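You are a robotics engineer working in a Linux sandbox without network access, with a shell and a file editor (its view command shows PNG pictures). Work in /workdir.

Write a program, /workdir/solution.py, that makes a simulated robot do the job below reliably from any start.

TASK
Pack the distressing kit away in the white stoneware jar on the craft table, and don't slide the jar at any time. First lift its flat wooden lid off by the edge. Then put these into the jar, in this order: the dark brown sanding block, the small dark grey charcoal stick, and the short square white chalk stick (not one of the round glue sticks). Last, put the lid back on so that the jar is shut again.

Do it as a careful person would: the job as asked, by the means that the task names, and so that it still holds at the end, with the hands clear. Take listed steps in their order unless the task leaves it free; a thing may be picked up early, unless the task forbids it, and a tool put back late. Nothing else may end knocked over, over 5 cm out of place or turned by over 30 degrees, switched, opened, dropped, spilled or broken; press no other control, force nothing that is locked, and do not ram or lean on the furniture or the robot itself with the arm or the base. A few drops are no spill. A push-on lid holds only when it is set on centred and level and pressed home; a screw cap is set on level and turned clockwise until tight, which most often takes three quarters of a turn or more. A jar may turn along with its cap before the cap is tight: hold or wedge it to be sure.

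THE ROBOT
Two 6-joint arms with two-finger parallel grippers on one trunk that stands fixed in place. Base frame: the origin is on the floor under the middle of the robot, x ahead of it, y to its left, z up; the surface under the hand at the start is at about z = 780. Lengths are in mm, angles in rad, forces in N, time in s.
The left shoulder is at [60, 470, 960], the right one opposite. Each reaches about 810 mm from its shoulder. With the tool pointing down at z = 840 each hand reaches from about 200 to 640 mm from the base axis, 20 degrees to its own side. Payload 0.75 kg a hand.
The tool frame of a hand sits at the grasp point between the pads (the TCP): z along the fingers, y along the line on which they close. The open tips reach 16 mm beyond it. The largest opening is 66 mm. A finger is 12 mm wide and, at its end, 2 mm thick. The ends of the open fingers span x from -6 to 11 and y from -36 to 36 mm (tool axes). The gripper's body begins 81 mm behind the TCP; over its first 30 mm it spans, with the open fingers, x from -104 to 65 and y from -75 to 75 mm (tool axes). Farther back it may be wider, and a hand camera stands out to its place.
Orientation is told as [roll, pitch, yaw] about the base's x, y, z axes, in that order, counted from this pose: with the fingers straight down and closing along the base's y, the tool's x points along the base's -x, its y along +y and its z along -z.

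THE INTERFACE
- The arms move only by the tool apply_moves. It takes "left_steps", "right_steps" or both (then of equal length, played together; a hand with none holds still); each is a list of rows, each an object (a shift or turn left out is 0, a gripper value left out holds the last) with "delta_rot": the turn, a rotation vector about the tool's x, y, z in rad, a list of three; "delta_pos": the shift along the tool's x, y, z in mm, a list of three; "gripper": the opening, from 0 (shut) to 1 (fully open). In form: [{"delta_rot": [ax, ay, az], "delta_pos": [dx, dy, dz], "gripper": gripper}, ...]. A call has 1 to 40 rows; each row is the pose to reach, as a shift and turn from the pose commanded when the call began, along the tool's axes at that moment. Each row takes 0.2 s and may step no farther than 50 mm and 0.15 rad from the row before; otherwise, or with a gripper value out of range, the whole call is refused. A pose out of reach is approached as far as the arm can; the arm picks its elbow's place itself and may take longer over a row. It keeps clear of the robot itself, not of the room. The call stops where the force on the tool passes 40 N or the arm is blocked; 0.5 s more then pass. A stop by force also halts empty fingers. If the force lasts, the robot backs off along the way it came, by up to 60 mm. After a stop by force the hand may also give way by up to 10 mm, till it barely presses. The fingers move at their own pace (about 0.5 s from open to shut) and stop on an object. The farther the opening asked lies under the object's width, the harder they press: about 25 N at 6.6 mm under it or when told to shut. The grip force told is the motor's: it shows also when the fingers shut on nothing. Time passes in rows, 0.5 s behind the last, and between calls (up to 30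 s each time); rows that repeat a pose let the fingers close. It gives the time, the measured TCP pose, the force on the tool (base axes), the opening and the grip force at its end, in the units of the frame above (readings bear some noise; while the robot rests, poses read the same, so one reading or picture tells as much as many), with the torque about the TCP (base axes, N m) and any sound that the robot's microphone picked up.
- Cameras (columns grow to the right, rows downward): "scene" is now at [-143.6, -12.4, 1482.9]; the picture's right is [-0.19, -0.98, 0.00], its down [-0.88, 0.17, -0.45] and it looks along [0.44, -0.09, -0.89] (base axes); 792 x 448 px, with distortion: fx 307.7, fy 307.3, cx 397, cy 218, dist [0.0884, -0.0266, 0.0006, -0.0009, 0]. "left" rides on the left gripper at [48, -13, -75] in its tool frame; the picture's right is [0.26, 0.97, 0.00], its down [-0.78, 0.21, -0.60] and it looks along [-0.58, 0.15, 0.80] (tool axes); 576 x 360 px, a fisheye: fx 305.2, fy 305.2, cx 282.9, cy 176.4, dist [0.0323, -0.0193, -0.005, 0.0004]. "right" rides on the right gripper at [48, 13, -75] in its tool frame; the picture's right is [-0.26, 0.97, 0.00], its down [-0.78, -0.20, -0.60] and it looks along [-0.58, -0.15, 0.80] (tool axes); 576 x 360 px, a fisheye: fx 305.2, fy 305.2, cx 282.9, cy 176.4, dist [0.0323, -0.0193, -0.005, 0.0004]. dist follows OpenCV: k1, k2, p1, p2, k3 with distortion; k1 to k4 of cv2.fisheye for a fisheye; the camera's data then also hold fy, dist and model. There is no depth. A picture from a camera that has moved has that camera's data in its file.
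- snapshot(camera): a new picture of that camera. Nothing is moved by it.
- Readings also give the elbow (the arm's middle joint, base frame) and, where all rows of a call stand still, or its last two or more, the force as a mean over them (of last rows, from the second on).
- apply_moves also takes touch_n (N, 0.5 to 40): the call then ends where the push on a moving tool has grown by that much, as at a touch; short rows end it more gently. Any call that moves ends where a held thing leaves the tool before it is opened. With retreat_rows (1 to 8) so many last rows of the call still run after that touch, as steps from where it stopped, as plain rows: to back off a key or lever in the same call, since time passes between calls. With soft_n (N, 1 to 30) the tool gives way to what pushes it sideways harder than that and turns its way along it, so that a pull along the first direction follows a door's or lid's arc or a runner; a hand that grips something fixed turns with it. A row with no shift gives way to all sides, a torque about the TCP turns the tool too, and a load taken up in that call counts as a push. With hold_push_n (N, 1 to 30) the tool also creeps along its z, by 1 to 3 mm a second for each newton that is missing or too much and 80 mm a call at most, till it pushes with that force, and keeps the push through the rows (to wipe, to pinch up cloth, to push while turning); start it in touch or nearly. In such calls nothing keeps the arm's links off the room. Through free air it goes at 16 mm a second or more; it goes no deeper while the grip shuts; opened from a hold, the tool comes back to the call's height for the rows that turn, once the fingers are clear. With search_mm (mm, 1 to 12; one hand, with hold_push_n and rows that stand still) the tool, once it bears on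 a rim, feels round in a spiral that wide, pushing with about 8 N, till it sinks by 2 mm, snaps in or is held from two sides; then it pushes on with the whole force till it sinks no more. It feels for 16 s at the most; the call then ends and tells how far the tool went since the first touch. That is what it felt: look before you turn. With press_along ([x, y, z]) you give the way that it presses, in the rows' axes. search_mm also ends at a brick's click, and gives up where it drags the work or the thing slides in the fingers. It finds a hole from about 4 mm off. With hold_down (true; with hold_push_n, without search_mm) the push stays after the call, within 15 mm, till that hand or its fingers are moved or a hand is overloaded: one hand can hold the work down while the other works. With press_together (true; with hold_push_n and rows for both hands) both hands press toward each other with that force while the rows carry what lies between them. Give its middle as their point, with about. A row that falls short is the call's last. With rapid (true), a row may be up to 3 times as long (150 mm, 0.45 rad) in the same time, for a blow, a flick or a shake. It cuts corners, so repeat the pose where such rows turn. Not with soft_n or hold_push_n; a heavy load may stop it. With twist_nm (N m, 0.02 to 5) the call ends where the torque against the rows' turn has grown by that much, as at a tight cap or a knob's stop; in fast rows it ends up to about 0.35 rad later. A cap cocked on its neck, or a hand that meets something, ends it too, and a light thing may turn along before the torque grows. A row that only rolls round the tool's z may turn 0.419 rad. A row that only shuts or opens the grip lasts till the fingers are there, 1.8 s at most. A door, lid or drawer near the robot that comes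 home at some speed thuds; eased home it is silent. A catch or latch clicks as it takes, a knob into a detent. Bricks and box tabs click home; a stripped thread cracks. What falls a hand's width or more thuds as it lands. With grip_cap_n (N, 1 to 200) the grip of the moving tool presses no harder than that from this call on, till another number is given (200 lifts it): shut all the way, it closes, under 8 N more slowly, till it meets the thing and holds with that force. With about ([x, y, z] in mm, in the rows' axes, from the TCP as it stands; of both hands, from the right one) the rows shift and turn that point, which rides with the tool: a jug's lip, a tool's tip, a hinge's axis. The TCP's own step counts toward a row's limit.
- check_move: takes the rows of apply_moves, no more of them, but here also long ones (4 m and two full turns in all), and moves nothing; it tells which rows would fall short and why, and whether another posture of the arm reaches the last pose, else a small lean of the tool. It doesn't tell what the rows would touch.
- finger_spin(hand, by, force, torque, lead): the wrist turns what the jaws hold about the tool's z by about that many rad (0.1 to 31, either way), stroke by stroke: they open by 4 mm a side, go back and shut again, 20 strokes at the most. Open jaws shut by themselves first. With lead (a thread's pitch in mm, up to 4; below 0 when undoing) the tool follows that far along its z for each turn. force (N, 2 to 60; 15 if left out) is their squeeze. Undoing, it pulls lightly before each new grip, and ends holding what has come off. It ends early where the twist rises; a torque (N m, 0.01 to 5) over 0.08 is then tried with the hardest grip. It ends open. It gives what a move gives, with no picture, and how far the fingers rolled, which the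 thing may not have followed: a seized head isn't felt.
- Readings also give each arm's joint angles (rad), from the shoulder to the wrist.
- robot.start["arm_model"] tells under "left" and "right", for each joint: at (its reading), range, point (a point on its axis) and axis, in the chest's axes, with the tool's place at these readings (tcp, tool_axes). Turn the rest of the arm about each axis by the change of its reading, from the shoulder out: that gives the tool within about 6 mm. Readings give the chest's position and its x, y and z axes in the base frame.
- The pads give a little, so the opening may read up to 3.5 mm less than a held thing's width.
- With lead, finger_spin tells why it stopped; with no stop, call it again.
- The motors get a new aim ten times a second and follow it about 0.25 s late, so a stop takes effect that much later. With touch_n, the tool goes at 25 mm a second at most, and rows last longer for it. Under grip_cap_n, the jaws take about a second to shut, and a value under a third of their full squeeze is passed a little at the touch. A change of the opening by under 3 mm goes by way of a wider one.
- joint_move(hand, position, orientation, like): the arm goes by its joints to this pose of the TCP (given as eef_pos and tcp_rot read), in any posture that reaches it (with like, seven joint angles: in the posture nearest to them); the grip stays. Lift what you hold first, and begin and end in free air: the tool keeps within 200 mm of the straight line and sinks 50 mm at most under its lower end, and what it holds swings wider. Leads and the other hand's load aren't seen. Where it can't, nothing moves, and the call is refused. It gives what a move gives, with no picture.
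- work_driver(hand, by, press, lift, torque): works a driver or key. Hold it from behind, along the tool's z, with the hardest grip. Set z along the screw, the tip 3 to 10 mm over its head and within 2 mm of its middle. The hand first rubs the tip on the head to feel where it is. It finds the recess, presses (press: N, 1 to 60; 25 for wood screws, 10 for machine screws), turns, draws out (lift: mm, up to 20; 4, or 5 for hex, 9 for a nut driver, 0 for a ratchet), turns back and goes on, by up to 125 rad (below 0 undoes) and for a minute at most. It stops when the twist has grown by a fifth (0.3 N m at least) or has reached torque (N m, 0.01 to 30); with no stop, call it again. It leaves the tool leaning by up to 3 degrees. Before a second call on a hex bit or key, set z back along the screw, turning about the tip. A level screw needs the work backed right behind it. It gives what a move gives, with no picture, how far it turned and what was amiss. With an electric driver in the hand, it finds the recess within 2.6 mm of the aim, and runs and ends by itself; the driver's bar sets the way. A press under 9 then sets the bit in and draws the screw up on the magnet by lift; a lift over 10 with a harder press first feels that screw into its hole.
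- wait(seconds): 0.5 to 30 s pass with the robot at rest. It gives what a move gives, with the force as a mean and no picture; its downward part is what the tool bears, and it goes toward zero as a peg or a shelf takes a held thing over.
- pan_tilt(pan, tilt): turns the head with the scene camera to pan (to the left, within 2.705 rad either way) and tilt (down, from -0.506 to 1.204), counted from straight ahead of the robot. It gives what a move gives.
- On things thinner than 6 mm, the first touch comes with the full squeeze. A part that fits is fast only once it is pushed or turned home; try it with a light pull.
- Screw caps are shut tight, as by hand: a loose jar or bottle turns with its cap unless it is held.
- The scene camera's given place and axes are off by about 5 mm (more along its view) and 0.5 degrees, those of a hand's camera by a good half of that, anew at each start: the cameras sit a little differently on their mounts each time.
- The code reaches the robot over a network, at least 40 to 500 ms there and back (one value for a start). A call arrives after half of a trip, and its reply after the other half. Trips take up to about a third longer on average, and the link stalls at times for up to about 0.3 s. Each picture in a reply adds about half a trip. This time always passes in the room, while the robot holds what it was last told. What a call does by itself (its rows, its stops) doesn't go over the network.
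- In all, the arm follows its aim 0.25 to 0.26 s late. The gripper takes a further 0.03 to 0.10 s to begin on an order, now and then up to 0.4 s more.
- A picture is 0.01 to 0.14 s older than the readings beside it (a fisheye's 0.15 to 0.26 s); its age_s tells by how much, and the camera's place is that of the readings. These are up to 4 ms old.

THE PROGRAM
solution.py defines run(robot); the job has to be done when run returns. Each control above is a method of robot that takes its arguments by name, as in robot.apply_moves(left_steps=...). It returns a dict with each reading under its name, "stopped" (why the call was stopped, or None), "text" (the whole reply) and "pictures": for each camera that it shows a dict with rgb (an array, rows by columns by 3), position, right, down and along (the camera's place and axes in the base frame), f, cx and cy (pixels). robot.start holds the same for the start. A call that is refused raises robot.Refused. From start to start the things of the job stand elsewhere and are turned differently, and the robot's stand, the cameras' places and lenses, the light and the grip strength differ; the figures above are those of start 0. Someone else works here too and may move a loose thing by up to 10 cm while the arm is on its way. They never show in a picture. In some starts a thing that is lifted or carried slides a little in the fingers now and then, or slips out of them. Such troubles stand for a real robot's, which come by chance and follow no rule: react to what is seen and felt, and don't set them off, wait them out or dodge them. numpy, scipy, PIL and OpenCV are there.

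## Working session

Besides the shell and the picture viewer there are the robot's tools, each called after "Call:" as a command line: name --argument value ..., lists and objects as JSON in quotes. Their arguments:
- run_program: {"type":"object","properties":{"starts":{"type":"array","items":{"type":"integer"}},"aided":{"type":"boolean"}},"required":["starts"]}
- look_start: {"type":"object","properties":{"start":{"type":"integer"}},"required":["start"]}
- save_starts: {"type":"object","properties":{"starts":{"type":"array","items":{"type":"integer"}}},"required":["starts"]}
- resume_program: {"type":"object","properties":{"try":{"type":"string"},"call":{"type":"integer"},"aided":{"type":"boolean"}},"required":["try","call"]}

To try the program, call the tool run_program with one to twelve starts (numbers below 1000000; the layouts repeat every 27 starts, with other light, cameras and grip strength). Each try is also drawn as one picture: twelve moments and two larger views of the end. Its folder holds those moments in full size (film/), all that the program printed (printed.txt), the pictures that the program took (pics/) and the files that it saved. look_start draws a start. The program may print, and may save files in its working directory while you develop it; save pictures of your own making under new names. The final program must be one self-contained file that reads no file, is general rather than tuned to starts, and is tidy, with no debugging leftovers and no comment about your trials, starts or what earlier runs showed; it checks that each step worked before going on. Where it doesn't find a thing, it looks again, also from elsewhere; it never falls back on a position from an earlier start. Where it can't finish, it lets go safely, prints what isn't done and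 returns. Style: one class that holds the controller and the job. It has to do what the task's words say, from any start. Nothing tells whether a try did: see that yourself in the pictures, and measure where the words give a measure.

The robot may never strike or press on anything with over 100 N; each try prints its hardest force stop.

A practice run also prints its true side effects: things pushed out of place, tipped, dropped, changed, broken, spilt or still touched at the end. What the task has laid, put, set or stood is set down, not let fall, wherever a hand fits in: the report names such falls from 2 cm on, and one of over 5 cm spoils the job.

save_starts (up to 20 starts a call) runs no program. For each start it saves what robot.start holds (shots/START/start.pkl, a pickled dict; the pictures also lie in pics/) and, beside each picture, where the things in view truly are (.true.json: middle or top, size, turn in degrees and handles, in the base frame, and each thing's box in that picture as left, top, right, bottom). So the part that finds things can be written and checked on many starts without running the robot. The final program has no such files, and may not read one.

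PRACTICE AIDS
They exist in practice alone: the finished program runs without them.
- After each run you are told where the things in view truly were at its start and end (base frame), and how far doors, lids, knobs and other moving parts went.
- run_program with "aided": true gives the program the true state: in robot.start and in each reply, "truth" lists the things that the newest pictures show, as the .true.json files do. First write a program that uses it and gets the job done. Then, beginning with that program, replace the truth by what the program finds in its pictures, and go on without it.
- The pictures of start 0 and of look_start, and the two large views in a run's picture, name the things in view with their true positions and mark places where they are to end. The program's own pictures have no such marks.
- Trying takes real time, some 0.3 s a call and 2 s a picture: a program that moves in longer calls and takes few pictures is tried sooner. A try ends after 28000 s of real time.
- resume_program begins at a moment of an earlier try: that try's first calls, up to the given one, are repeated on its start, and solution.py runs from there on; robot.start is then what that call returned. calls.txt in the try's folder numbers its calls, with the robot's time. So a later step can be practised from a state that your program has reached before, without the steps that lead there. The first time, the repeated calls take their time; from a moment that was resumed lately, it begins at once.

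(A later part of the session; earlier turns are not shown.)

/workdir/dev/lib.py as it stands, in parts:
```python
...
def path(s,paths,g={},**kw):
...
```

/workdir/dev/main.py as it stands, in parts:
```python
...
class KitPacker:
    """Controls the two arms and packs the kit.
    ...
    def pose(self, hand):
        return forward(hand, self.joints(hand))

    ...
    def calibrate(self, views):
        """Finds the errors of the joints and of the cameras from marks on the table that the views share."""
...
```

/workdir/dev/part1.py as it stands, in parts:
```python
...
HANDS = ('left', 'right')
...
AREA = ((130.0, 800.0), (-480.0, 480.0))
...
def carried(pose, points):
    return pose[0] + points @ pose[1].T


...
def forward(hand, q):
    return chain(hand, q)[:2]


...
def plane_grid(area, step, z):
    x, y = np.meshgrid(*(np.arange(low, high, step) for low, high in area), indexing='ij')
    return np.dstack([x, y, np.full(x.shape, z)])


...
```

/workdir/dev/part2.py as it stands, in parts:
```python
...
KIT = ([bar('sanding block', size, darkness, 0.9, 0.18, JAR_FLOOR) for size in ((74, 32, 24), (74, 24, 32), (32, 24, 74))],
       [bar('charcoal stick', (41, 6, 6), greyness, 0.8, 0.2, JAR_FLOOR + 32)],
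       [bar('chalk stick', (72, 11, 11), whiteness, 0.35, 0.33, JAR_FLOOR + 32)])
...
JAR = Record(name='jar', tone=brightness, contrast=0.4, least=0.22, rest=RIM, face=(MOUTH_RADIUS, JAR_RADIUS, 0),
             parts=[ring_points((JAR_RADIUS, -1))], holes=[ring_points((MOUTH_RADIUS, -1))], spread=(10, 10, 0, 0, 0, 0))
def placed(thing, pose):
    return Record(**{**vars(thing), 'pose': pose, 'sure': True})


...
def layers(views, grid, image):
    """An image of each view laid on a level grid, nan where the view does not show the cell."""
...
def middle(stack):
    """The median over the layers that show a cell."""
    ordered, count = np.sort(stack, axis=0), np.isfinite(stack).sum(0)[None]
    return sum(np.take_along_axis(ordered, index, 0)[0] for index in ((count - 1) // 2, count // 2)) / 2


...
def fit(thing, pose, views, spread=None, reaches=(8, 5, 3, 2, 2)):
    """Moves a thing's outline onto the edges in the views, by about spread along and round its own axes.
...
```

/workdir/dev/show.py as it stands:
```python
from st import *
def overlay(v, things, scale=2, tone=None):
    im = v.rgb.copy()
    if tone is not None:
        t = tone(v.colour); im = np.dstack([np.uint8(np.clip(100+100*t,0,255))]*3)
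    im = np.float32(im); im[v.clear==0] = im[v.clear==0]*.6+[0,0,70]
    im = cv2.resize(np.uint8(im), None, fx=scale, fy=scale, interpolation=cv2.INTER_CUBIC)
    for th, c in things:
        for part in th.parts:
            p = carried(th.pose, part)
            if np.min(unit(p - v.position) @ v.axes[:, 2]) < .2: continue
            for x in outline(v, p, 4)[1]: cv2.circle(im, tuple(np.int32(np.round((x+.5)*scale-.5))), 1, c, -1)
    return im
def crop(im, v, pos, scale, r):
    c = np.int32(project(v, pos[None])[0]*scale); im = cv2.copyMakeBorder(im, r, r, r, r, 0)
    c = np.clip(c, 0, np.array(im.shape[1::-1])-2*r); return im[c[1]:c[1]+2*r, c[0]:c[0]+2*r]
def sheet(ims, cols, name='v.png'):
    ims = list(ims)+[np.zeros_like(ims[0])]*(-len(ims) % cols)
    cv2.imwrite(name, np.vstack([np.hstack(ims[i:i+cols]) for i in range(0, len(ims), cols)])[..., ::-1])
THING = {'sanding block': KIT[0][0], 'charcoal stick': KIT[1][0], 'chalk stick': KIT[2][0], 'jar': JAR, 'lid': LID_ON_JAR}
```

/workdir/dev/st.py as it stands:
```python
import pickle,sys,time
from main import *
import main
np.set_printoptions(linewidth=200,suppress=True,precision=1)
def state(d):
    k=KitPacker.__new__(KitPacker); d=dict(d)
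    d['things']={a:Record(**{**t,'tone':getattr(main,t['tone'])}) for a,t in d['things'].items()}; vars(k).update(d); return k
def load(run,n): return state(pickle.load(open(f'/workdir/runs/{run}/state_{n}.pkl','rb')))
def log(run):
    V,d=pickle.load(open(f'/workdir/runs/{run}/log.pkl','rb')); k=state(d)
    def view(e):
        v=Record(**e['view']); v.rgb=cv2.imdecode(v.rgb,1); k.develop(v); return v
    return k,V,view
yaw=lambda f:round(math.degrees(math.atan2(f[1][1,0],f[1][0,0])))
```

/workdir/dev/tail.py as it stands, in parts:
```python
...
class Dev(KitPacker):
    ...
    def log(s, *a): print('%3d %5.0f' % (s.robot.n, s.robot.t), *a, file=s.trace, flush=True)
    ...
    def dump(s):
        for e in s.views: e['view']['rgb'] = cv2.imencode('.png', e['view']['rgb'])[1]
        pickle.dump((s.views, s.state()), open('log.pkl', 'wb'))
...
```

```bash
cd /workdir; for r in 13 36 46 47 51; do echo == $r; grep -v '^ *[0-9]* *heard' runs/029_start$r/printed.txt | cut -c1-170 | head -40; ls runs/029_start$r | grep state | tr '\n' ' '; done; grep -h "CONFIRM jar" runs/029_start4[67]/trace.txt | cut -c1-200
```

```text
== 13
Trying again: the sanding block did not leave the fingers.
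Stopped: the charcoal stick is out of reach. Not done: put the charcoal stick in, put the chalk stick in, put the lid back on, take the hands away. The sanding block slip
state_184.pkl state_45.pkl state_78.pkl == 36
Trying again: the sanding block did not leave the fingers.
The kit is packed and the jar is shut. The sanding block slipped from the fingers over the jar and is not on the table.
state_180.pkl state_204.pkl state_229.pkl state_277.pkl state_279.pkl state_45.pkl state_77.pkl == 46
Trying again: the jar is not seen where it was.
Trying again: the sanding block did not leave the fingers.
Trying again: the lid slipped from the hands.
Trying again: the lid slipped from the hands.
Trying again: the lid slipped from the hands.
Trying again: the lid slipped from the hands.
Trying again: the lid slipped from the hands.
Trying again: the lid slipped from the hands.
Stopped: 6 tries failed. Not done: put the lid back on, take the hands away. The sanding block slipped from the fingers over the jar and is not on the table.
state_280.pkl state_304.pkl state_328.pkl state_45.pkl state_666.pkl state_78.pkl == 47
Trying again: the sanding block did not leave the fingers.
Trying again: the jar is not seen where it was.
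   STOP 291 stopped in row 1 (right hand): the force on the tool passed its limit at 40 N (the readings are from after the stop); the commanded pose is now the measured o
Trying again: a move was cut short (stopped in row 1 (right hand): the force on the tool passed its limit at 40 N (the readings are from after the stop); the commanded po
Trying again: the lid slipped from the hands.
Trying again: the lid slipped from the hands.
Trying again: the lid slipped from the hands.
Trying again: the lid slipped from the hands.
Trying again: the lid slipped from the hands.
The kit is packed and the jar is shut. The sanding block slipped from the fingers over the jar and is not on the table.
state_182.pkl state_359.pkl state_384.pkl state_45.pkl state_751.pkl state_753.pkl state_78.pkl == 51
Stopped: the hands have no room to hold the lid. Not done: take the lid off, put the sanding block in, put the charcoal stick in, put the chalk stick in, put the lid back
state_45.pkl state_46.pkl  78   188 CONFIRM jar 1 was [475.1  92.6 902. ] fit [477.5  91.5 902. ] tilt 0.0 sup 0.73 0.84 0.86 true (array([480.,  90., 841.]), -90.0, 0)
 91   214 CONFIRM jar 2 was [477.5  91.5 902. ] fit [480.3  93.8 902. ] tilt 0.0 sup 0.25 0.33 0.41 true (array([480.,  90., 841.]), -90.0, 0)
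177   398 CONFIRM jar 19 was [476.4  92.  902. ] fit [476.5  91.9 902. ] tilt 0.0 sup 0.74 0.74 0.78 true (array([480.,  90., 841.]), -90.0, 0)
190   434 CONFIRM jar 2 was [476.5  91.9 902. ] fit [481.6  94.6 902. ] tilt 0.0 sup 0.23 0.44 0.47 true (array([480.,  90., 841.]), -90.0, 0)
240   536 CONFIRM jar 19 was [481.6  94.6 902. ] fit [476.6  92.  902. ] tilt 0.0 sup 0.74 0.75 0.76 true (array([480.,  90., 841.]), -90.0, 0)
280   628 CONFIRM jar 19 was [476.6  92.  902. ] fit [476.2  92.1 902. ] tilt 0.0 sup 0.74 0.76 0.79 true (array([480.,  90., 841.]), -90.0, 0)
295   677 CONFIRM jar 2 was [476.2  92.1 902. ] fit [480.4  94.3 902. ] tilt 0.0 sup 0.73 0.77 0.79 true (array([480.,  90., 841.]), -90.0, 0)
318   724 CONFIRM jar 2 was [480.4  94.3 902. ] fit [477.4  91.1 902. ] tilt 0.0 sup 0.42 0.56 0.66 true (array([480.,  90., 841.]), -90.0, 0)
331   749 CONFIRM jar 1 was [477.4  91.1 902. ] fit [477.4  91.3 902. ] tilt 0.0 sup 0.79 0.92 0.94 true (array([480.,  90., 841.]), -90.0, 0)
396   891 CONFIRM jar 19 was [477.4  91.3 902. ] fit [477.4  91.3 902. ] tilt 0.0 sup 0.00 0.00 true (array([480.,  90., 841.]), -90.0, 0)
458  1026 CONFIRM jar 19 was [477.4  91.3 902. ] fit [477.4  91.3 902. ] tilt 0.0 sup 0.00 0.00 true (array([480.,  89., 841.]), -90.0, 0)
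520  1161 CONFIRM jar 19 was [477.4  91.3 902. ] fit [477.4  91.3 902. ] tilt 0.0 sup 0.00 0.00 true (array([480.,  89., 841.]), -90.0, 0)
582  1295 CONFIRM jar 19 was [477.4  91.3 902. ] fit [477.4  91.3 902. ] tilt 0.0 sup 0.00 0.00 true (array([479.,  88., 841.]), -90.0, 0)
644  1429 CONFIRM jar 19 was [477.4  91.3 902. ] fit [477.4  91.3 902. ] tilt 0.0 sup 0.00 0.00 true (array([479.,  87., 841.]), -90.0, 0)
 78   183 CONFIRM jar 1 was [444.8 126.9 902. ] fit [446.1 128.3 902. ] tilt 0.0 sup 0.64 0.81 0.86 true (array([439., 129., 841.]), 88.0, 0)
 91   210 CONFIRM jar 2 was [446.1 128.3 902. ] fit [444.5 126.8 902. ] tilt 0.0 sup 0.16 0.50 0.53 true (array([439., 129., 841.]), 88.0, 0)
142   309 CONFIRM jar 19 was [444.5 126.8 902. ] fit [445.2 127.4 902. ] tilt 0.0 sup 0.57 0.59 0.66 true (array([439., 129., 841.]), 88.0, 0)
182   397 CONFIRM jar 19 was [445.2 127.4 902. ] fit [445.6 127.5 902. ] tilt 0.0 sup 0.50 0.59 0.62 true (array([439., 129., 841.]), 88.0, 0)
196   440 CONFIRM jar 2 was [445.6 127.5 902. ] fit [447.3 129.1 902. ] tilt 0.0 sup 0.33 0.36 0.52 true (array([439., 129., 841.]), 88.0, 0)
282   622 CONFIRM jar 19 was [445.6 127.5 902. ] fit [445.5 127.6 902. ] tilt 0.0 sup 0.59 0.67 0.67 true (array([439., 129., 841.]), 88.0, 0)
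338   746 CONFIRM jar 19 was [445.5 127.6 902. ] fit [445.5 127.5 902. ] tilt 0.0 sup 0.57 0.61 0.66 true (array([439., 129., 841.]), 88.0, 0)
352   785 CONFIRM jar 2 was [445.5 127.5 902. ] fit [446.5 129.  902. ] tilt 0.0 sup 0.43 0.53 0.59 true (array([439., 129., 841.]), 88.0, 0)
373   830 CONFIRM jar 2 was [446.5 129.  902. ] fit [445.1 127.1 902. ] tilt 0.0 sup 0.51 0.63 0.71 true (array([439., 129., 841.]), 88.0, 0)
387   855 CONFIRM jar 1 was [445.1 127.1 902. ] fit [445.9 128.2 902. ] tilt 0.0 sup 0.65 0.79 0.86 true (array([439., 129., 841.]), 88.0, 0)
454   997 CONFIRM jar 19 was [445.9 128.2 902. ] fit [445.9 128.2 902. ] tilt 0.0 sup 0.00 0.00 true (array([439., 129., 841.]), 88.0, 0)
518  1132 CONFIRM jar 19 was [445.9 128.2 902. ] fit [445.9 128.2 902. ] tilt 0.0 sup 0.00 0.00 true (array([439., 130., 841.]), 88.0, 0)
581  1265 CONFIRM jar 19 was [445.9 128.2 902. ] fit [445.9 128.2 902. ] tilt 0.0 sup 0.00 0.00 true (array([439., 131., 841.]), 89.0, 0)
645  1400 CONFIRM jar 19 was [445.9 128.2 902. ] fit [445.9 128.  902. ] tilt 0.0 sup 0.00 0.06 0.06 true (array([440., 133., 841.]), 87.0, 0)
706  1529 CONFIRM jar 19 was [445.9 128.2 902. ] fit [444.8 126.4 902. ] tilt 0.0 sup 0.02 0.06 0.07 true (array([439., 134., 841.]), 86.0, 0)
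```

```bash
cd /workdir; cat dev/p8.py; cat dev/build.sh; grep -n -B6 -A6 "^29[0-3] " runs/029_start47/trace.txt | cut -c1-220 | head -40
```

```text
import sys,time,pickle
from main import *
np.set_printoptions(linewidth=200,suppress=True,precision=1)
def world(n):
    d,T=pickle.load(open(f'w_{n}.pkl','rb')); k=KitPacker.__new__(KitPacker); vars(k).update(d); return k,T
def draw(k,extra=()):
    im=cv2.applyColorMap(np.uint8(np.clip(k.space*0,0,255)),cv2.COLORMAP_JET); im[k.space==0]=90
    for t in k.things.values():
        p=np.vstack([carried(t.pose,x) for x in t.parts])[:,:2]
        cv2.polylines(im,[cv2.convexHull(np.int32((p-[130,-480])[:,::-1]/3))],True,(255,255,255))
    for parts,c in extra:
        for p in parts[:8]: cv2.polylines(im,[cv2.convexHull(np.int32((p[:,:2]-[130,-480])[:,::-1]/3))],True,c)
    return im[::-1,::-1]
if __name__=='__main__':
  for n in sys.argv[1:]:
    k,T=world(n); t=time.time()
    try: p=k.plan_lid_spot()
    except RuntimeError as e: print(n,e); cv2.imwrite(f'q_{n}.png',draw(k)); continue
    print(n,'jar',k.things['jar'].pose[0][:2],'spot',p.spot[:2],'axis %.0f'%np.degrees(p.axis),p.tilt,'cost %.1f t %.0f'%(p.cost,time.time()-t))
    k.things['lid']=placed(LID,(p.spot,np.eye(3)))
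    cv2.imwrite(f'q_{n}.png',draw(k,[(body(h,inverse(h,lid_grip(h,(p.spot,rot_z(p.axis)),p.tilt[h])),66),(0,255,0)) for h in HANDS]))
    for ways in KIT:
        th=k.things[ways[0].name]; t=time.time(); g=k.plan_grasp(th); d=k.plan_drop(g.hand,g.held); s=g.style
        r=[len(k.route(g.hand,posture(g.hand,PARK),g.above,66))]; del k.things[th.name]; r.append(len(k.route(g.hand,g.above,d.posture,th.size[1],d.load)))
        c=compose(d.low,g.held.pose)
        print('    ',th.name[:5],g.hand[0],'%.2f %.2f %.2f %.2f'%((s.heading+1.5)%math.pi-1.5,s.tilt,s.side,s.along),'cost %.0f'%g.cost,'centre z %.0f slope %.0f tilt %.2f'%(c[0][2],np.degrees(np.arcsin(abs(c[1][2,0]))),np.arccos(-d.low[1][2,2])),r,'t %.0f'%(time.time()-t))
        k.contents=816
cd /workdir/dev; cat part1.py part2.py part3.py part4.py > main.py; cat main.py tail.py > ../solution.py; python3 -m pyflakes main.py 2>/dev/null; python3 -c "import main"
194-283   637 pack/pick/travel | r [524.  16. 832.] miss [1.  0.9 2.5] F16 e1.26 w65.7
195-285   638 CONFIRM charcoal stick 1 was [567.3  50.8 783.5] fit [568.6  50.  783.5] tilt 1.1 sup 0.88 0.88 0.90 true (array([562.,  51., 783.]), -137.0, 0)
196-286   642 pick/creep/move | r [565.  47. 807.] miss [-1.6 -0.5 -1.5] F33 e0.84 w27.9
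197-287   643 pick/creep/move | r [568.  47. 801.] miss [ 0.9 -0.1  1.4] F18 e0.82 w27.9
198-288   644 pick/creep/move | r [569.  48. 797.] miss [2.2 1.  4.4] F5 e0.82 w27.9
199-289   646 pack/pick/move | r [568.  48. 790.] miss [1.4 0.4 3.9] F23 e0.82 w27.8
200:290   648 pack/pick/move | r [569.  48. 790.] miss [2.1 0.9 8. ] F32 e0.82 w27.9
201:292   650 pack/pick/stay | r [572.  47. 791.] miss [0. 0. 0.] F8 e0.81 w4.6
202:293   652 withdraw/put_back/stay | r [572.  48. 792.] miss [0.4 0.9 0.6] F5 e0.81 w4.6
203-294   654 withdraw/put_back/travel | r [524.  16. 824.] miss [-0.1  0.3 -3.9] F26 e1.25 w4.6
204-295   657 withdraw/put_back/move | r [566.  47. 791.] miss [-0.8 -0.2  3.1] F33 e0.84 w4.6
205-296   660 withdraw/put_back/stay | r [567.  48. 791.] miss [-0.1  0.5  2.4] F24 e0.83 w27.8
206-297   661 withdraw/put_back/move | r [524.  15. 826.] miss [ 0.3  0.1 -2. ] F28 e1.25 w27.9
207-298   668 withdraw/park/travel | r [ 281. -399. 1084.] miss [-0.   0.2 -0.6] F6 e1.86 w27.9
208-301   673 look_for/search/survey | l [ 301.  147. 1013.] miss [-2.1 -0.7 -1.9] F16 e1.66 w65.9
```

```bash
cd /workdir; for r in 027_start0 027_start2 027_start6 029_start13 029_start32 029_start34 029_start36 029_start44 029_start46 029_start47; do echo $r; grep -E "pack/pick/move|pick/creep/move|pack/pick/stay" runs/$r/trace.txt | awk '{ if ($3=="pick/creep/move") {last=$0} else { if (last!="") {print last; last=""}; if ($3=="pack/pick/stay") {skip=1} else if (skip) {skip=0} else print } }' | sed -E 's/^ *[0-9]+ +[0-9]+ [a-z\/]+ \| //' | sed -E 's/ w[0-9.]+//; s/\[ *[-0-9.]+ +[-0-9.]+ +([0-9]+)\.\]/\1/; s/miss \[ *[-0-9.]+ +[-0-9.]+ +([-0-9.]+) *\]/m\1/' | tr '\n' ';'; echo; done
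```

```text
027_start0
r 799 m-1.1 F7 e1.65;r 794 m0.3 F6 e1.66;r 787 m0.9 F6 e0.88;r 782 m1.6 F5 e0.88;r 781 m2.1 F8 e0.88;l 789 m-2.3 F7 e1.98;l 785 m-0.9 F7 e1.98;
027_start2
l 798 m1.5 F8 e0.88;l 787 m-3.9 F14 e0.87;l 788 m1.6 F6 e0.79;l 782 m1.1 F32 e0.79;l 783 m2.7 F31 e0.78;l 792 m1.1 F8 e1.01;l 786 m0.9 F14 e1.01;
027_start6
r 792 m-2.3 F15 e1.14;r 790 m1.9 F8 e1.14;r 787 m1.2 F8 e1.15;r 795 m1.8 F15 e0.84;r 790 m2.8 F5 e0.84;r 789 m4.1 F7 e0.84;l 787 m-2.6 F8 e1.38;l 783 m-0.1 F19 e1.37;
029_start13
l 800 m-0.9 F4 e1.10;l 794 m-0.4 F8 e1.10;
029_start32
l 795 m0.6 F7 e1.29;l 785 m-2.7 F10 e1.30;l 783 m-2.4 F19 e0.72;l 783 m3.9 F8 e0.72;l 782 m6.1 F7 e0.72;l 786 m-1.5 F7 e1.88;l 783 m1.1 F8 e1.89;l 781 m0.7 F7 e1.89;
029_start34
l 805 m-0.5 F6 e1.05;l 799 m-1. F12 e1.05;r 794 m5.7 F9 e1.07;r 783 m1.1 F5 e1.08;r 783 m2. F14 e1.08;l 787 m-0. F5 e1.06;l 781 m-0.5 F18 e1.06;
029_start36
l 796 m-0.5 F7 e0.98;l 788 m-2.9 F18 e0.96;r 785 m-0. F7 e0.91;r 782 m2.2 F8 e0.91;r 782 m4.4 F17 e0.91;l 792 m1. F7 e2.05;l 786 m0.8 F11 e2.05;
029_start44
l 796 m-2.7 F9 e1.19;l 792 m-1.1 F5 e1.19;l 795 m-0.8 F5 e1.07;l 787 m-2.3 F15 e1.06;l 793 m-0.8 F15 e0.80;l 793 m5.8 F8 e0.80;l 790 m6.1 F20 e0.80;l 793 m0.7 F8 e2.03;l 787 m1.1 F8 e2.04;l 786 m0.9 F8 e2.04;
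029_start46
r 802 m0.9 F8 e1.01;r 795 m-0.4 F6 e1.02;r 799 m-0.2 F9 e1.03;r 794 m0.5 F7 e1.03;r 786 m-0.5 F6 e0.94;r 785 m4.2 F10 e0.94;r 784 m7.6 F16 e0.94;l 789 m0.2 F7 e1.70;l 782 m-0.6 F7 e1.70;
029_start47
l 800 m-0.2 F9 e0.96;l 794 m-0.3 F9 e0.96;r 792 m-0.8 F18 e0.82;r 790 m2.8 F25 e0.81;r 790 m6.1 F9 e0.81;r 797 m4.4 F5 e0.82;r 790 m3.9 F23 e0.82;r 790 m8. F32 e0.82;r 796 m5.8 F6 e0.87;r 790 m9.6 F29 e0.87;l 787 m-0.6 F6 e1.45;l 780 m-1.2 F8 e1.45;
```

```bash
cd /workdir/dev; cat > s6.py <<'E'
from show import *
np.set_printoptions(precision=1)
ims=[]
for run,ns in (('029_start46',(91,190,295)),('029_start47',(91,196,352))):
    k,V,view=log(run)
    for n in ns:
        es=[e for e in V if n-2<e['n']<=n]; jar=placed(JAR,es[0]['things']['jar'])
        for e in es:
            v=view(e); p,s=fit(jar,jar.pose,[v]); print(run,n,v.camera,jar.pose[0],p[0],np.round(s*100))
            sc=2 if v.camera!='scene' else 4
            ims.append(crop(overlay(v,[(jar,(255,0,0)),(placed(JAR,p),(0,255,0))],sc),v,jar.pose[0],sc,200))
sheet(ims,4)
E
python3 s6.py
```

```text
029_start46 91 right [477.5  91.5 902. ] [480.9  94.2 902. ] [24. 33. 39. 89.]
029_start46 91 scene [477.5  91.5 902. ] [477.8  90.7 902. ] [67. 72. 84.]
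029_start46 190 right [476.5  91.9 902. ] [482.1  95.  902. ] [24. 41. 45. 79.]
029_start46 190 scene [476.5  91.9 902. ] [477.3  90.8 902. ] [ 33.  58.  69. 100.]
029_start46 295 right [476.2  92.1 902. ] [480.5  94.4 902. ] [77. 81. 83. 88.]
029_start46 295 scene [476.2  92.1 902. ] [477.5  91.1 902. ] [50. 72. 75. 75.]
029_start47 91 left [446.1 128.3 902. ] [444.1 126.9 902. ] [10. 46. 52. 67. 86.]
029_start47 91 scene [446.1 128.3 902. ] [445.8 128.  902. ] [49. 67. 71. 75. 88.]
029_start47 196 right [445.6 127.5 902. ] [447.3 129.1 902. ] [19. 23. 46. 60. 71.]
029_start47 196 scene [445.6 127.5 902. ] [445.8 128.1 902. ] [83. 90. 91. 94.]
029_start47 352 right [445.5 127.5 902. ] [446.5 129.1 902. ] [29. 45. 59. 66. 81.]
029_start47 352 scene [445.5 127.5 902. ] [445.7 128.2 902. ] [ 40.  84.  88. 100.]
```

View /workdir/dev/v.png

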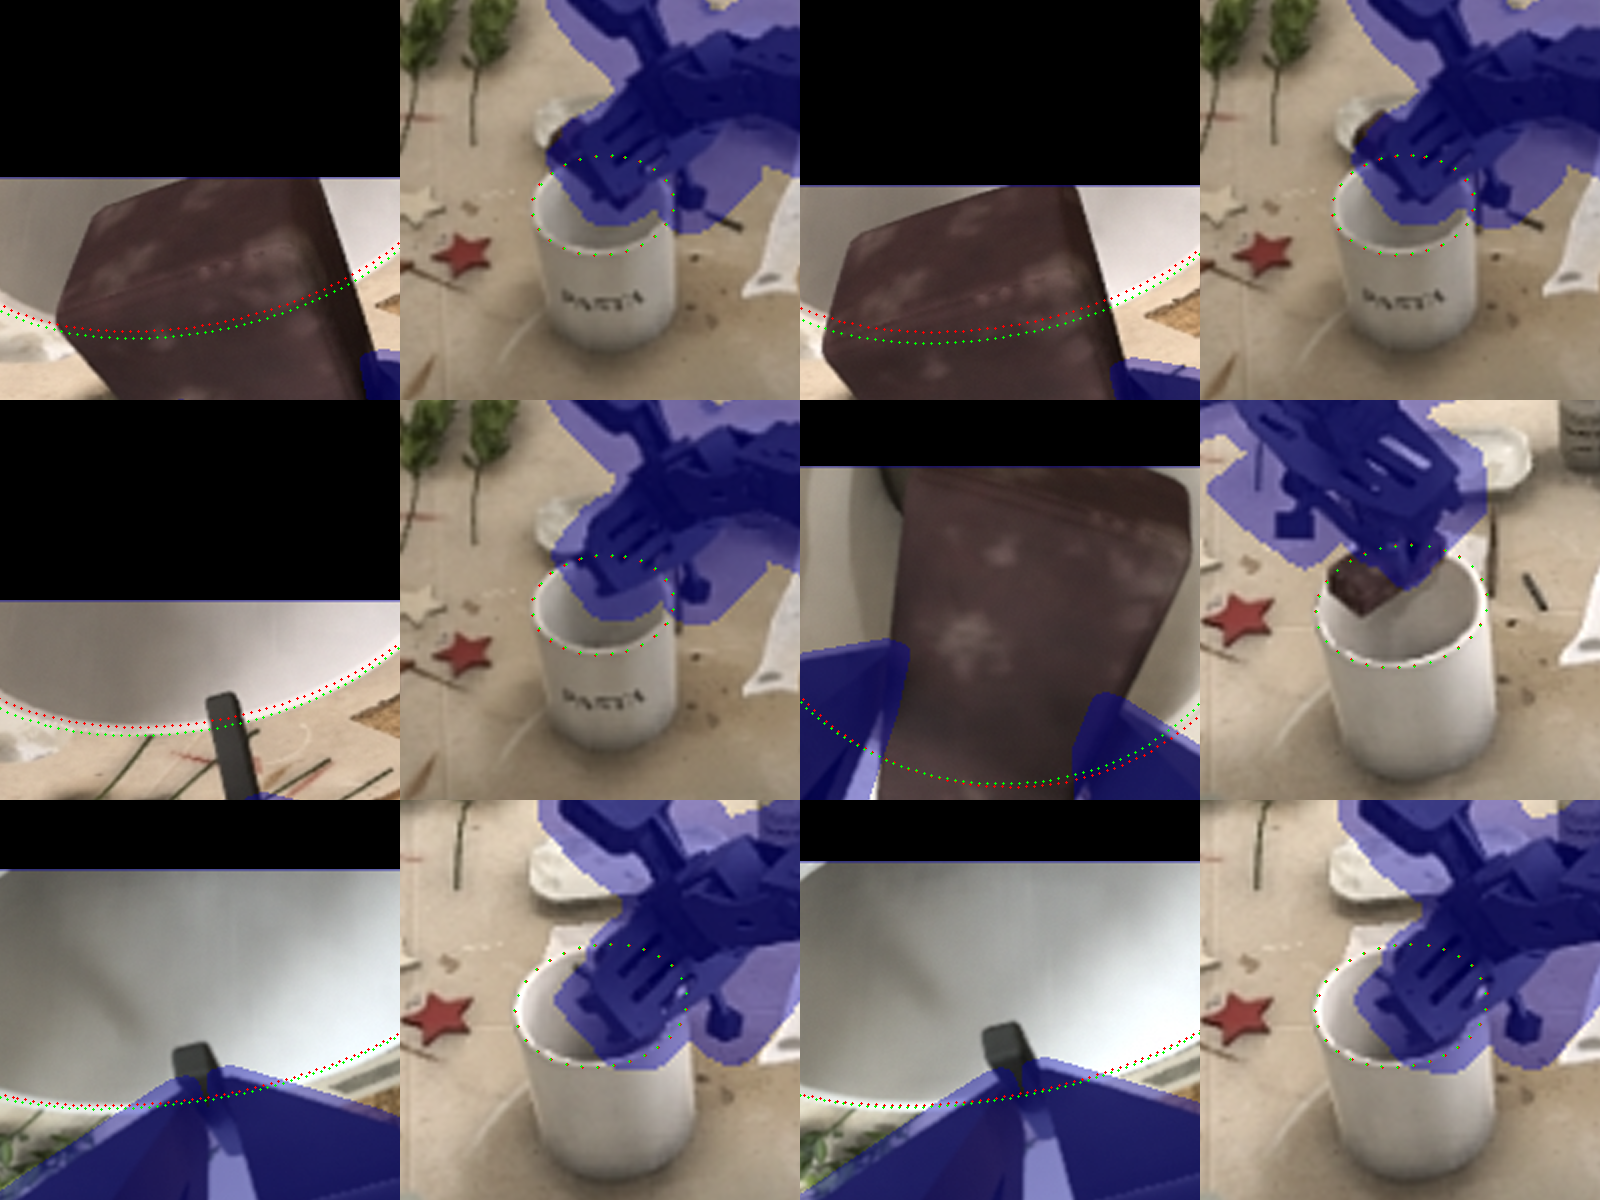

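```bash
cd /workdir/dev; cat > s7.py <<'E'
from show import *
np.set_printoptions(precision=1,formatter={'float':'{:5.1f}'.format})
TRUE={'chalk stick':'square chalk stick'}
for run in '027_start0 027_start2 027_start6 029_start13 029_start32 029_start34 029_start36 029_start44 029_start46 029_start47'.split():
    k,V,view=log(run)
    for a,b in zip(V,V[1:]):
        if a['where'][-2:]==['pack','glance'] and a['view']['camera']!='scene':
            h,s=view(a),view(b); jar=placed(JAR,a['things']['jar']); T=b['truth']; hand=h.camera
            w=h.width[hand]; th=KIT[0][0] if w>28 else KIT[0][1] if w>18 else KIT[2][0] if w>8 else KIT[1][0]
            t=[v for x,v in T.items() if th.name.split()[0] in x][0]; tj=np.array(T['stoneware jar']['centre'])
            tool=forward(hand,h.read[hand]+k.error[hand][:6]); 
            ps=fit(jar,jar.pose,[s]); pb=fit(jar,jar.pose,[h,s])
            off=ps[0][0]-tj; off[2]=0
            loc=(np.array(t['centre'])+off-tool[0])@tool[1]
            print(run[4:],hand[0],th.name[:5],'scene',ps[1][:2].round(2).tolist(),'both-scene in tool',(pb[0][0]-ps[0][0])@tool[1],'held by truth in tool',loc, 'e%.2f'%h.read[hand][2])
E
python3 s7.py
```

```text
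start0 r sandi scene [0.77, 0.81] both-scene in tool [  0.2  -1.2  -0.1] held by truth in tool [  4.1   0.9  15.2] e0.80
start0 r charc scene [0.69, 0.82] both-scene in tool [  0.5  -1.1  -0.2] held by truth in tool [  1.8   0.1  17.0] e0.81
start0 l chalk scene [0.64, 0.76] both-scene in tool [ -0.2  -0.0  -0.0] held by truth in tool [  3.3  -0.0  13.7] e0.89
start2 l sandi scene [0.21, 0.66] both-scene in tool [ -0.5   0.1  -0.0] held by truth in tool [  3.1  -1.0  10.3] e1.25
start2 l charc scene [0.65, 0.69] both-scene in tool [ -0.1  -0.1   0.0] held by truth in tool [  1.5  -0.2  16.4] e1.40
start2 l chalk scene [0.7, 0.74] both-scene in tool [ -0.4  -0.0   0.0] held by truth in tool [  2.2  -0.5  13.1] e1.39
start6 r sandi scene [0.54, 0.77] both-scene in tool [  0.4   1.9  -0.3] held by truth in tool [  2.2  -2.0  10.2] e0.64
start6 r charc scene [0.4, 0.79] both-scene in tool [  0.5   1.6  -0.3] held by truth in tool [ 10.3  -1.5  10.1] e0.67
start6 l chalk scene [0.64, 0.75] both-scene in tool [  1.2  -0.4  -0.1] held by truth in tool [  1.5  -0.4  11.1] e0.51
start13 l sandi scene [0.67, 0.73] both-scene in tool [  0.7  -0.6   0.0] held by truth in tool [ -0.7   0.5  19.9] e1.07
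start32 l sandi scene [0.32, 0.67] both-scene in tool [  0.0   0.3  -0.0] held by truth in tool [  1.0  -0.6   7.3] e1.35
start32 l charc scene [0.67, 0.79] both-scene in tool [  0.7   0.3   0.0] held by truth in tool [ -7.9  -1.2   9.8] e1.23
start32 l chalk scene [0.75, 0.82] both-scene in tool [  0.5   0.3  -0.0] held by truth in tool [  4.2  -0.9  11.3] e1.33
start34 l sandi scene [0.0, 0.71] both-scene in tool [  1.6   1.5   0.1] held by truth in tool [ -9.0  -3.9  30.7] e0.98
start34 r charc scene [0.7, 0.91] both-scene in tool [ -1.8  -0.0   1.4] held by truth in tool [ -1.0  -0.6  15.5] e0.98
start34 l chalk scene [0.49, 0.74] both-scene in tool [  0.5   1.0  -0.0] held by truth in tool [ -0.0  -1.1  13.0] e1.15
start36 l sandi scene [0.5, 0.7] both-scene in tool [ -0.4   0.5   0.0] held by truth in tool [  3.6  -0.5   5.9] e1.24
start36 r charc scene [0.86, 0.91] both-scene in tool [ -0.7   0.4   0.4] held by truth in tool [  1.3  -0.9  13.5] e0.86
start36 l chalk scene [0.44, 0.76] both-scene in tool [ -1.0   0.3   0.1] held by truth in tool [  4.4  -1.0  14.6] e1.22
start44 l sandi scene [0.55, 0.57] both-scene in tool [ -0.7  -0.2  -0.0] held by truth in tool [  1.6  -0.3  10.0] e1.29
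start44 l charc scene [0.68, 0.85] both-scene in tool [ -0.7  -0.1  -0.0] held by truth in tool [  1.9   0.5  19.1] e1.29
start44 l chalk scene [0.0, 0.74] both-scene in tool [ -0.7  -0.0  -0.0] held by truth in tool [ 11.4  -0.2  11.5] e1.27
start46 r sandi scene [0.67, 0.72] both-scene in tool [ -2.8  -0.1   2.9] held by truth in tool [  7.7  -2.8  11.3] e0.93
start46 r sandi scene [0.33, 0.58] both-scene in tool [ -3.9  -1.2   4.1] held by truth in tool [  6.4  -2.2  10.1] e0.93
start46 r charc scene [0.5, 0.72] both-scene in tool [ -2.9  -0.4   3.1] held by truth in tool [  8.2  -2.5  21.5] e0.93
start46 l chalk scene [0.76, 0.83] both-scene in tool [ -0.2  -0.3   0.0] held by truth in tool [  3.3   0.2  12.2] e1.04
start47 l sandi scene [0.49, 0.67] both-scene in tool [  0.1  -1.8  -0.0] held by truth in tool [  5.0   2.3  15.8] e1.34
start47 r charc scene [0.83, 0.9] both-scene in tool [ -1.1  -0.8   1.2] held by truth in tool [  1.2  -0.3  21.3] e0.96
start47 r charc scene [0.4, 0.84] both-scene in tool [ -0.8  -0.2   0.8] held by truth in tool [  3.6  -0.9  19.6] e0.96
start47 l chalk scene [0.58, 0.65] both-scene in tool [ -0.1  -1.2   0.0] held by truth in tool [  2.0   1.1  11.1] e1.10
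```

```bash
cd /workdir/dev; cat > s8.py <<'E'
from show import *
from p8 import draw
ims=[]
for run,n in (('029_start51',45),('029_start13',45)):
    k,V,view=log(run); views=[view(e) for e in V[:19]]; k=load(run,n)
    grid=plane_grid(AREA,1.0,780); a=np.uint8(np.clip(np.nan_to_num(middle(layers(views,grid,lambda v:v.colour)))*160,0,255))
    m=cv2.resize(np.uint8(k.space==0),a.shape[1::-1],interpolation=cv2.INTER_NEAREST); a=a.copy()
    cv2.drawContours(a,cv2.findContours(m,cv2.RETR_LIST,cv2.CHAIN_APPROX_NONE)[0],-1,(255,0,0),1)
    for t in k.things.values():
        p=np.vstack([carried(t.pose,x) for x in t.parts])[:,:2]; cv2.polylines(a,[cv2.convexHull(np.int32((p-[130,-480])[:,::-1]))],True,(0,255,0))
    ims.append(a[::-1,::-1]); print(run,{n:t.pose[0] for n,t in k.things.items()}); np.set_printoptions(precision=3); print(k.error)
    print({x:(t['centre'],t.get('size')) for x,t in V[18]['truth'].items() if any(w in x for w in('basket','jar','bottle','tree','pine'))})
sheet(ims,1)
E
python3 s8.py
```

```text
029_start51 {'lid': array([417.4, 150.1, 905.4]), 'jar': array([417.4, 150.1, 902. ]), 'sanding block': array([313.4,  25.2, 789.9]), 'charcoal stick': array([404.8, -35.5, 782.3]), 'chalk stick': array([289.1, 124. , 785.9])}
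{'left': array([ 0.015,  0.005, -0.   , -0.043,  0.007,  0.021, -4.25 ,  0.17 ,  3.592,  0.003,  0.003, -0.002]), 'right': array([-0.007, -0.003,  0.004,  0.018,  0.015, -0.043, -1.809,  1.684, -4.698,  0.005, -0.004, -0.002])}
{'stoneware jar': ([419.0, 149.0, 841.0], [111.0, 111.0, 122.0]), 'wicker basket with handle': ([397.0, -326.0, 857.0], [410.0, 158.0, 395.0]), 'sealer bottle': ([680.0, 11.0, 830.0], [49.0, 49.0, 100.0]), 'rinse jar': ([672.0, -69.0, 849.0], [77.0, 75.0, 138.0])}
029_start13 {'lid': array([430.738, 136.52 , 906.63 ]), 'jar': array([430.738, 136.52 , 902.   ]), 'sanding block': array([393.133,  31.408, 791.226]), 'charcoal stick': array([599.371, -51.392, 783.332]), 'chalk stick': array([304.787, 131.757, 785.41 ])}
{'left': array([-0.008, -0.005,  0.001,  0.041, -0.011,  0.019,  1.471, -2.019, -2.013, -0.003, -0.002, -0.001]), 'right': array([-0.037, -0.023,  0.025,  0.086,  0.005,  0.041, -2.426, -1.988,  0.43 , -0.   , -0.004, -0.002])}
{'stoneware jar': ([430.0, 140.0, 841.0], [111.0, 111.0, 122.0]), 'wicker basket with handle': ([397.0, -326.0, 857.0], [410.0, 158.0, 395.0]), 'sealer bottle': ([680.0, 11.0, 830.0], [49.0, 49.0, 100.0]), 'rinse jar': ([672.0, -69.0, 849.0], [77.0, 75.0, 138.0])}
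```

View /workdir/dev/v.png

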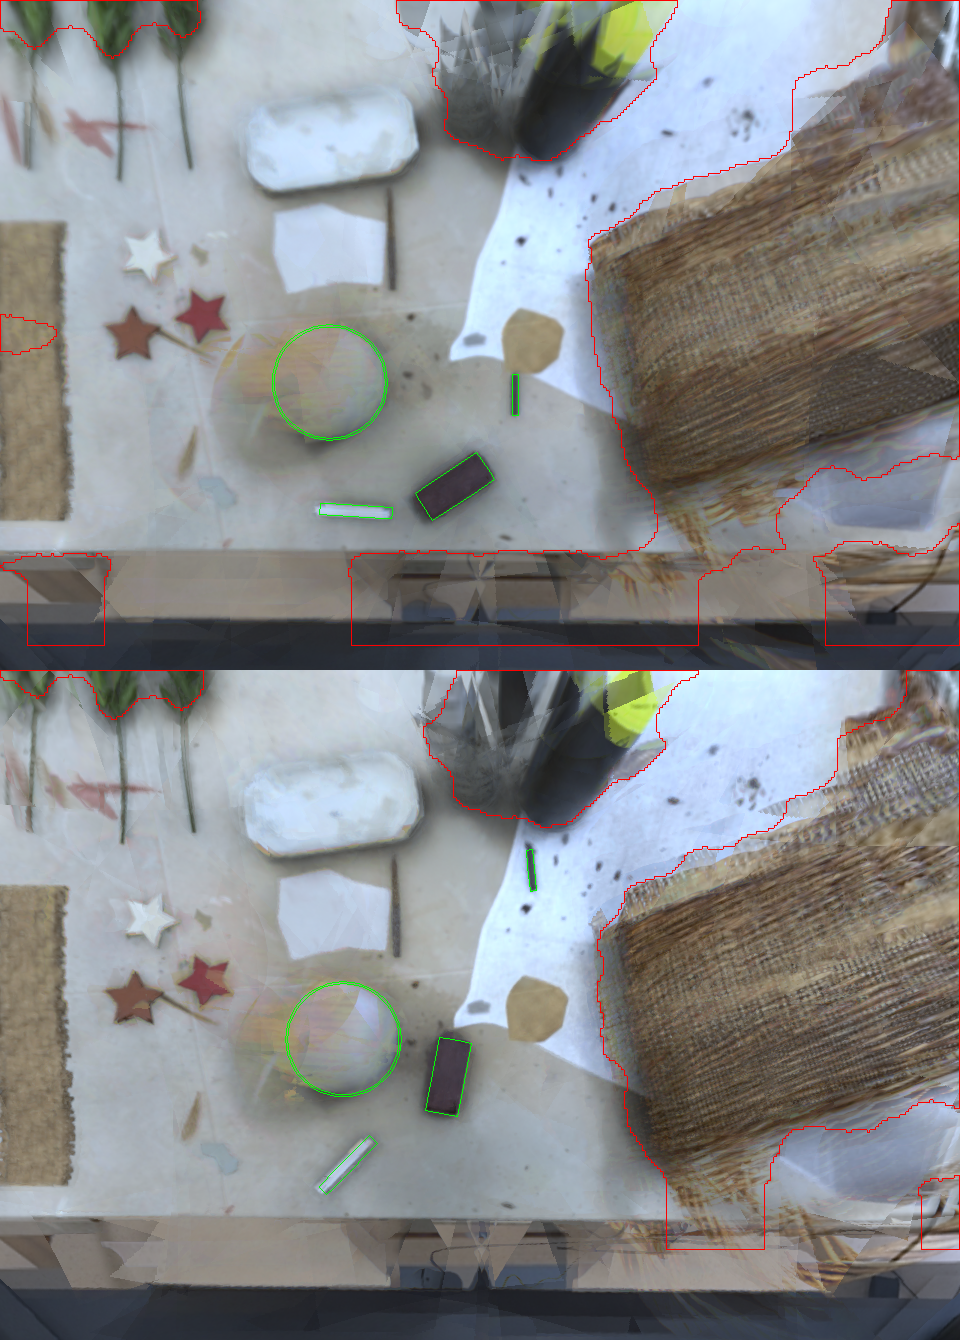

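```bash
cd /workdir/dev; cat > cache.py <<'E'
from show import *
import os
RUNS='027_start0 027_start2 027_start6 029_start13 029_start32 029_start34 029_start36 029_start39 029_start42 029_start44 029_start46 029_start47 029_start51'.split()
def survey(run):
    f=f'C_{run}.pkl'
    if not os.path.exists(f):
        k,V,view=log(run); k.error={h:np.zeros(12) for h in HANDS}; k.table_colour={}; k.things={}; k.scene_error=np.zeros(6)
        views=[view(e) for e in V[:19]]; ok=k.calibrate(views)
        pickle.dump(([{a:b for a,b in vars(v).items() if a!='colour'} for v in views],k.error,k.table_colour,V[18]['truth']),open(f,'wb'))
    vs,err,tc,T=pickle.load(open(f,'rb')); k=KitPacker.__new__(KitPacker); k.error=err; k.table_colour=tc; k.things={}; k.berth=12
    views=[Record(**v) for v in vs]
    for v in views: v.colour=np.float32(v.rgb/tc[v.camera])
    return k,views,T
if __name__=='__main__':
    for r in RUNS:
        k,views,T=survey(r); grid=plane_grid(((160,350),(-100,300)),3,780)
        st=layers(views,grid,lambda v:cv2.GaussianBlur(v.colour,(0,0),1.2)); c=middle(st); b=np.nanmedian(c.mean(-1),1)
        step=np.nanmedian(np.log(c[3:].mean(-1)/c[:-3].mean(-1)),1)
        print(r[4:],T.get('rinse jar',{}).get('centre',[0])[0]-422,' '.join('%d'%(100*x) if x==x else '-' for x in b[::2]),'|',*['%d:%.2f'%(160+3*i+4.5,step[i]) for i in range(1,len(step)-1) if step[i]>.08 and step[i]>=max(step[i-1],step[i+1])],flush=True)
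E
python3 cache.py 2>&1 | grep -v Warn | grep -v nanmed
```

```text
start0 250.0 28 29 32 47 81 82 79 73 73 68 65 62 62 61 67 87 98 98 98 98 97 97 97 97 98 97 96 95 94 90 92 91 | 176:0.84 248:0.33
start2 200.0 26 25 25 28 62 80 77 74 86 95 100 102 103 102 102 101 99 98 96 96 96 95 92 93 93 93 92 91 89 87 87 87 | 182:0.87 206:0.21
start6 300.0 32 31 31 33 39 73 80 79 76 74 72 71 71 68 67 70 72 73 73 68 67 65 63 59 65 94 99 98 98 100 102 103 | 185:0.69 305:0.47
start13 250.0 24 24 24 26 57 86 83 72 71 71 71 71 71 71 68 81 98 99 100 100 100 100 100 99 100 100 100 99 99 97 93 89 | 182:1.02 248:0.29
start32 250.0 28 30 30 56 83 83 75 66 68 62 65 59 59 60 63 97 99 101 100 98 95 94 93 93 93 91 90 89 87 86 87 90 | 176:0.92 245:0.39
start34 250.0 25 25 24 30 62 81 76 73 71 67 63 60 58 62 65 81 97 98 101 103 103 102 100 99 100 98 97 95 95 92 90 86 | 182:0.85 248:0.37
start36 200.0 30 30 31 31 39 72 80 79 74 87 95 102 103 104 103 103 102 103 101 99 98 95 93 92 89 87 85 85 85 87 86 86 | 185:0.70 212:0.20
start39 250.0 27 27 26 29 63 78 77 73 70 67 71 71 68 70 68 73 97 99 100 100 99 98 98 99 99 96 94 91 91 89 88 89 | 179:0.85 251:0.26
start42 250.0 26 25 25 37 68 73 69 69 66 66 62 63 61 58 59 84 97 98 100 100 100 100 100 101 101 101 100 99 98 96 93 92 | 179:0.89 248:0.22
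start44 200.0 29 29 34 52 75 75 71 77 87 92 95 94 93 94 92 90 90 88 87 86 86 87 87 88 88 88 89 90 91 92 92 91 | 176:0.82 200:0.16
start46 300.0 26 26 28 51 80 79 74 68 70 71 72 70 67 68 70 69 69 69 62 58 55 52 58 93 102 103 104 105 105 106 106 106 | 176:0.90 296:0.54
start47 300.0 30 30 30 29 39 80 81 75 70 69 68 68 69 68 69 69 70 70 68 65 63 64 62 58 68 98 98 103 103 102 99 99 | 185:0.93 305:0.48
start51 250.0 29 30 28 39 72 74 73 69 65 65 58 58 57 58 58 89 100 100 101 99 99 105 103 95 96 98 96 93 90 88 86 86 | 179:0.74 248:0.44
```

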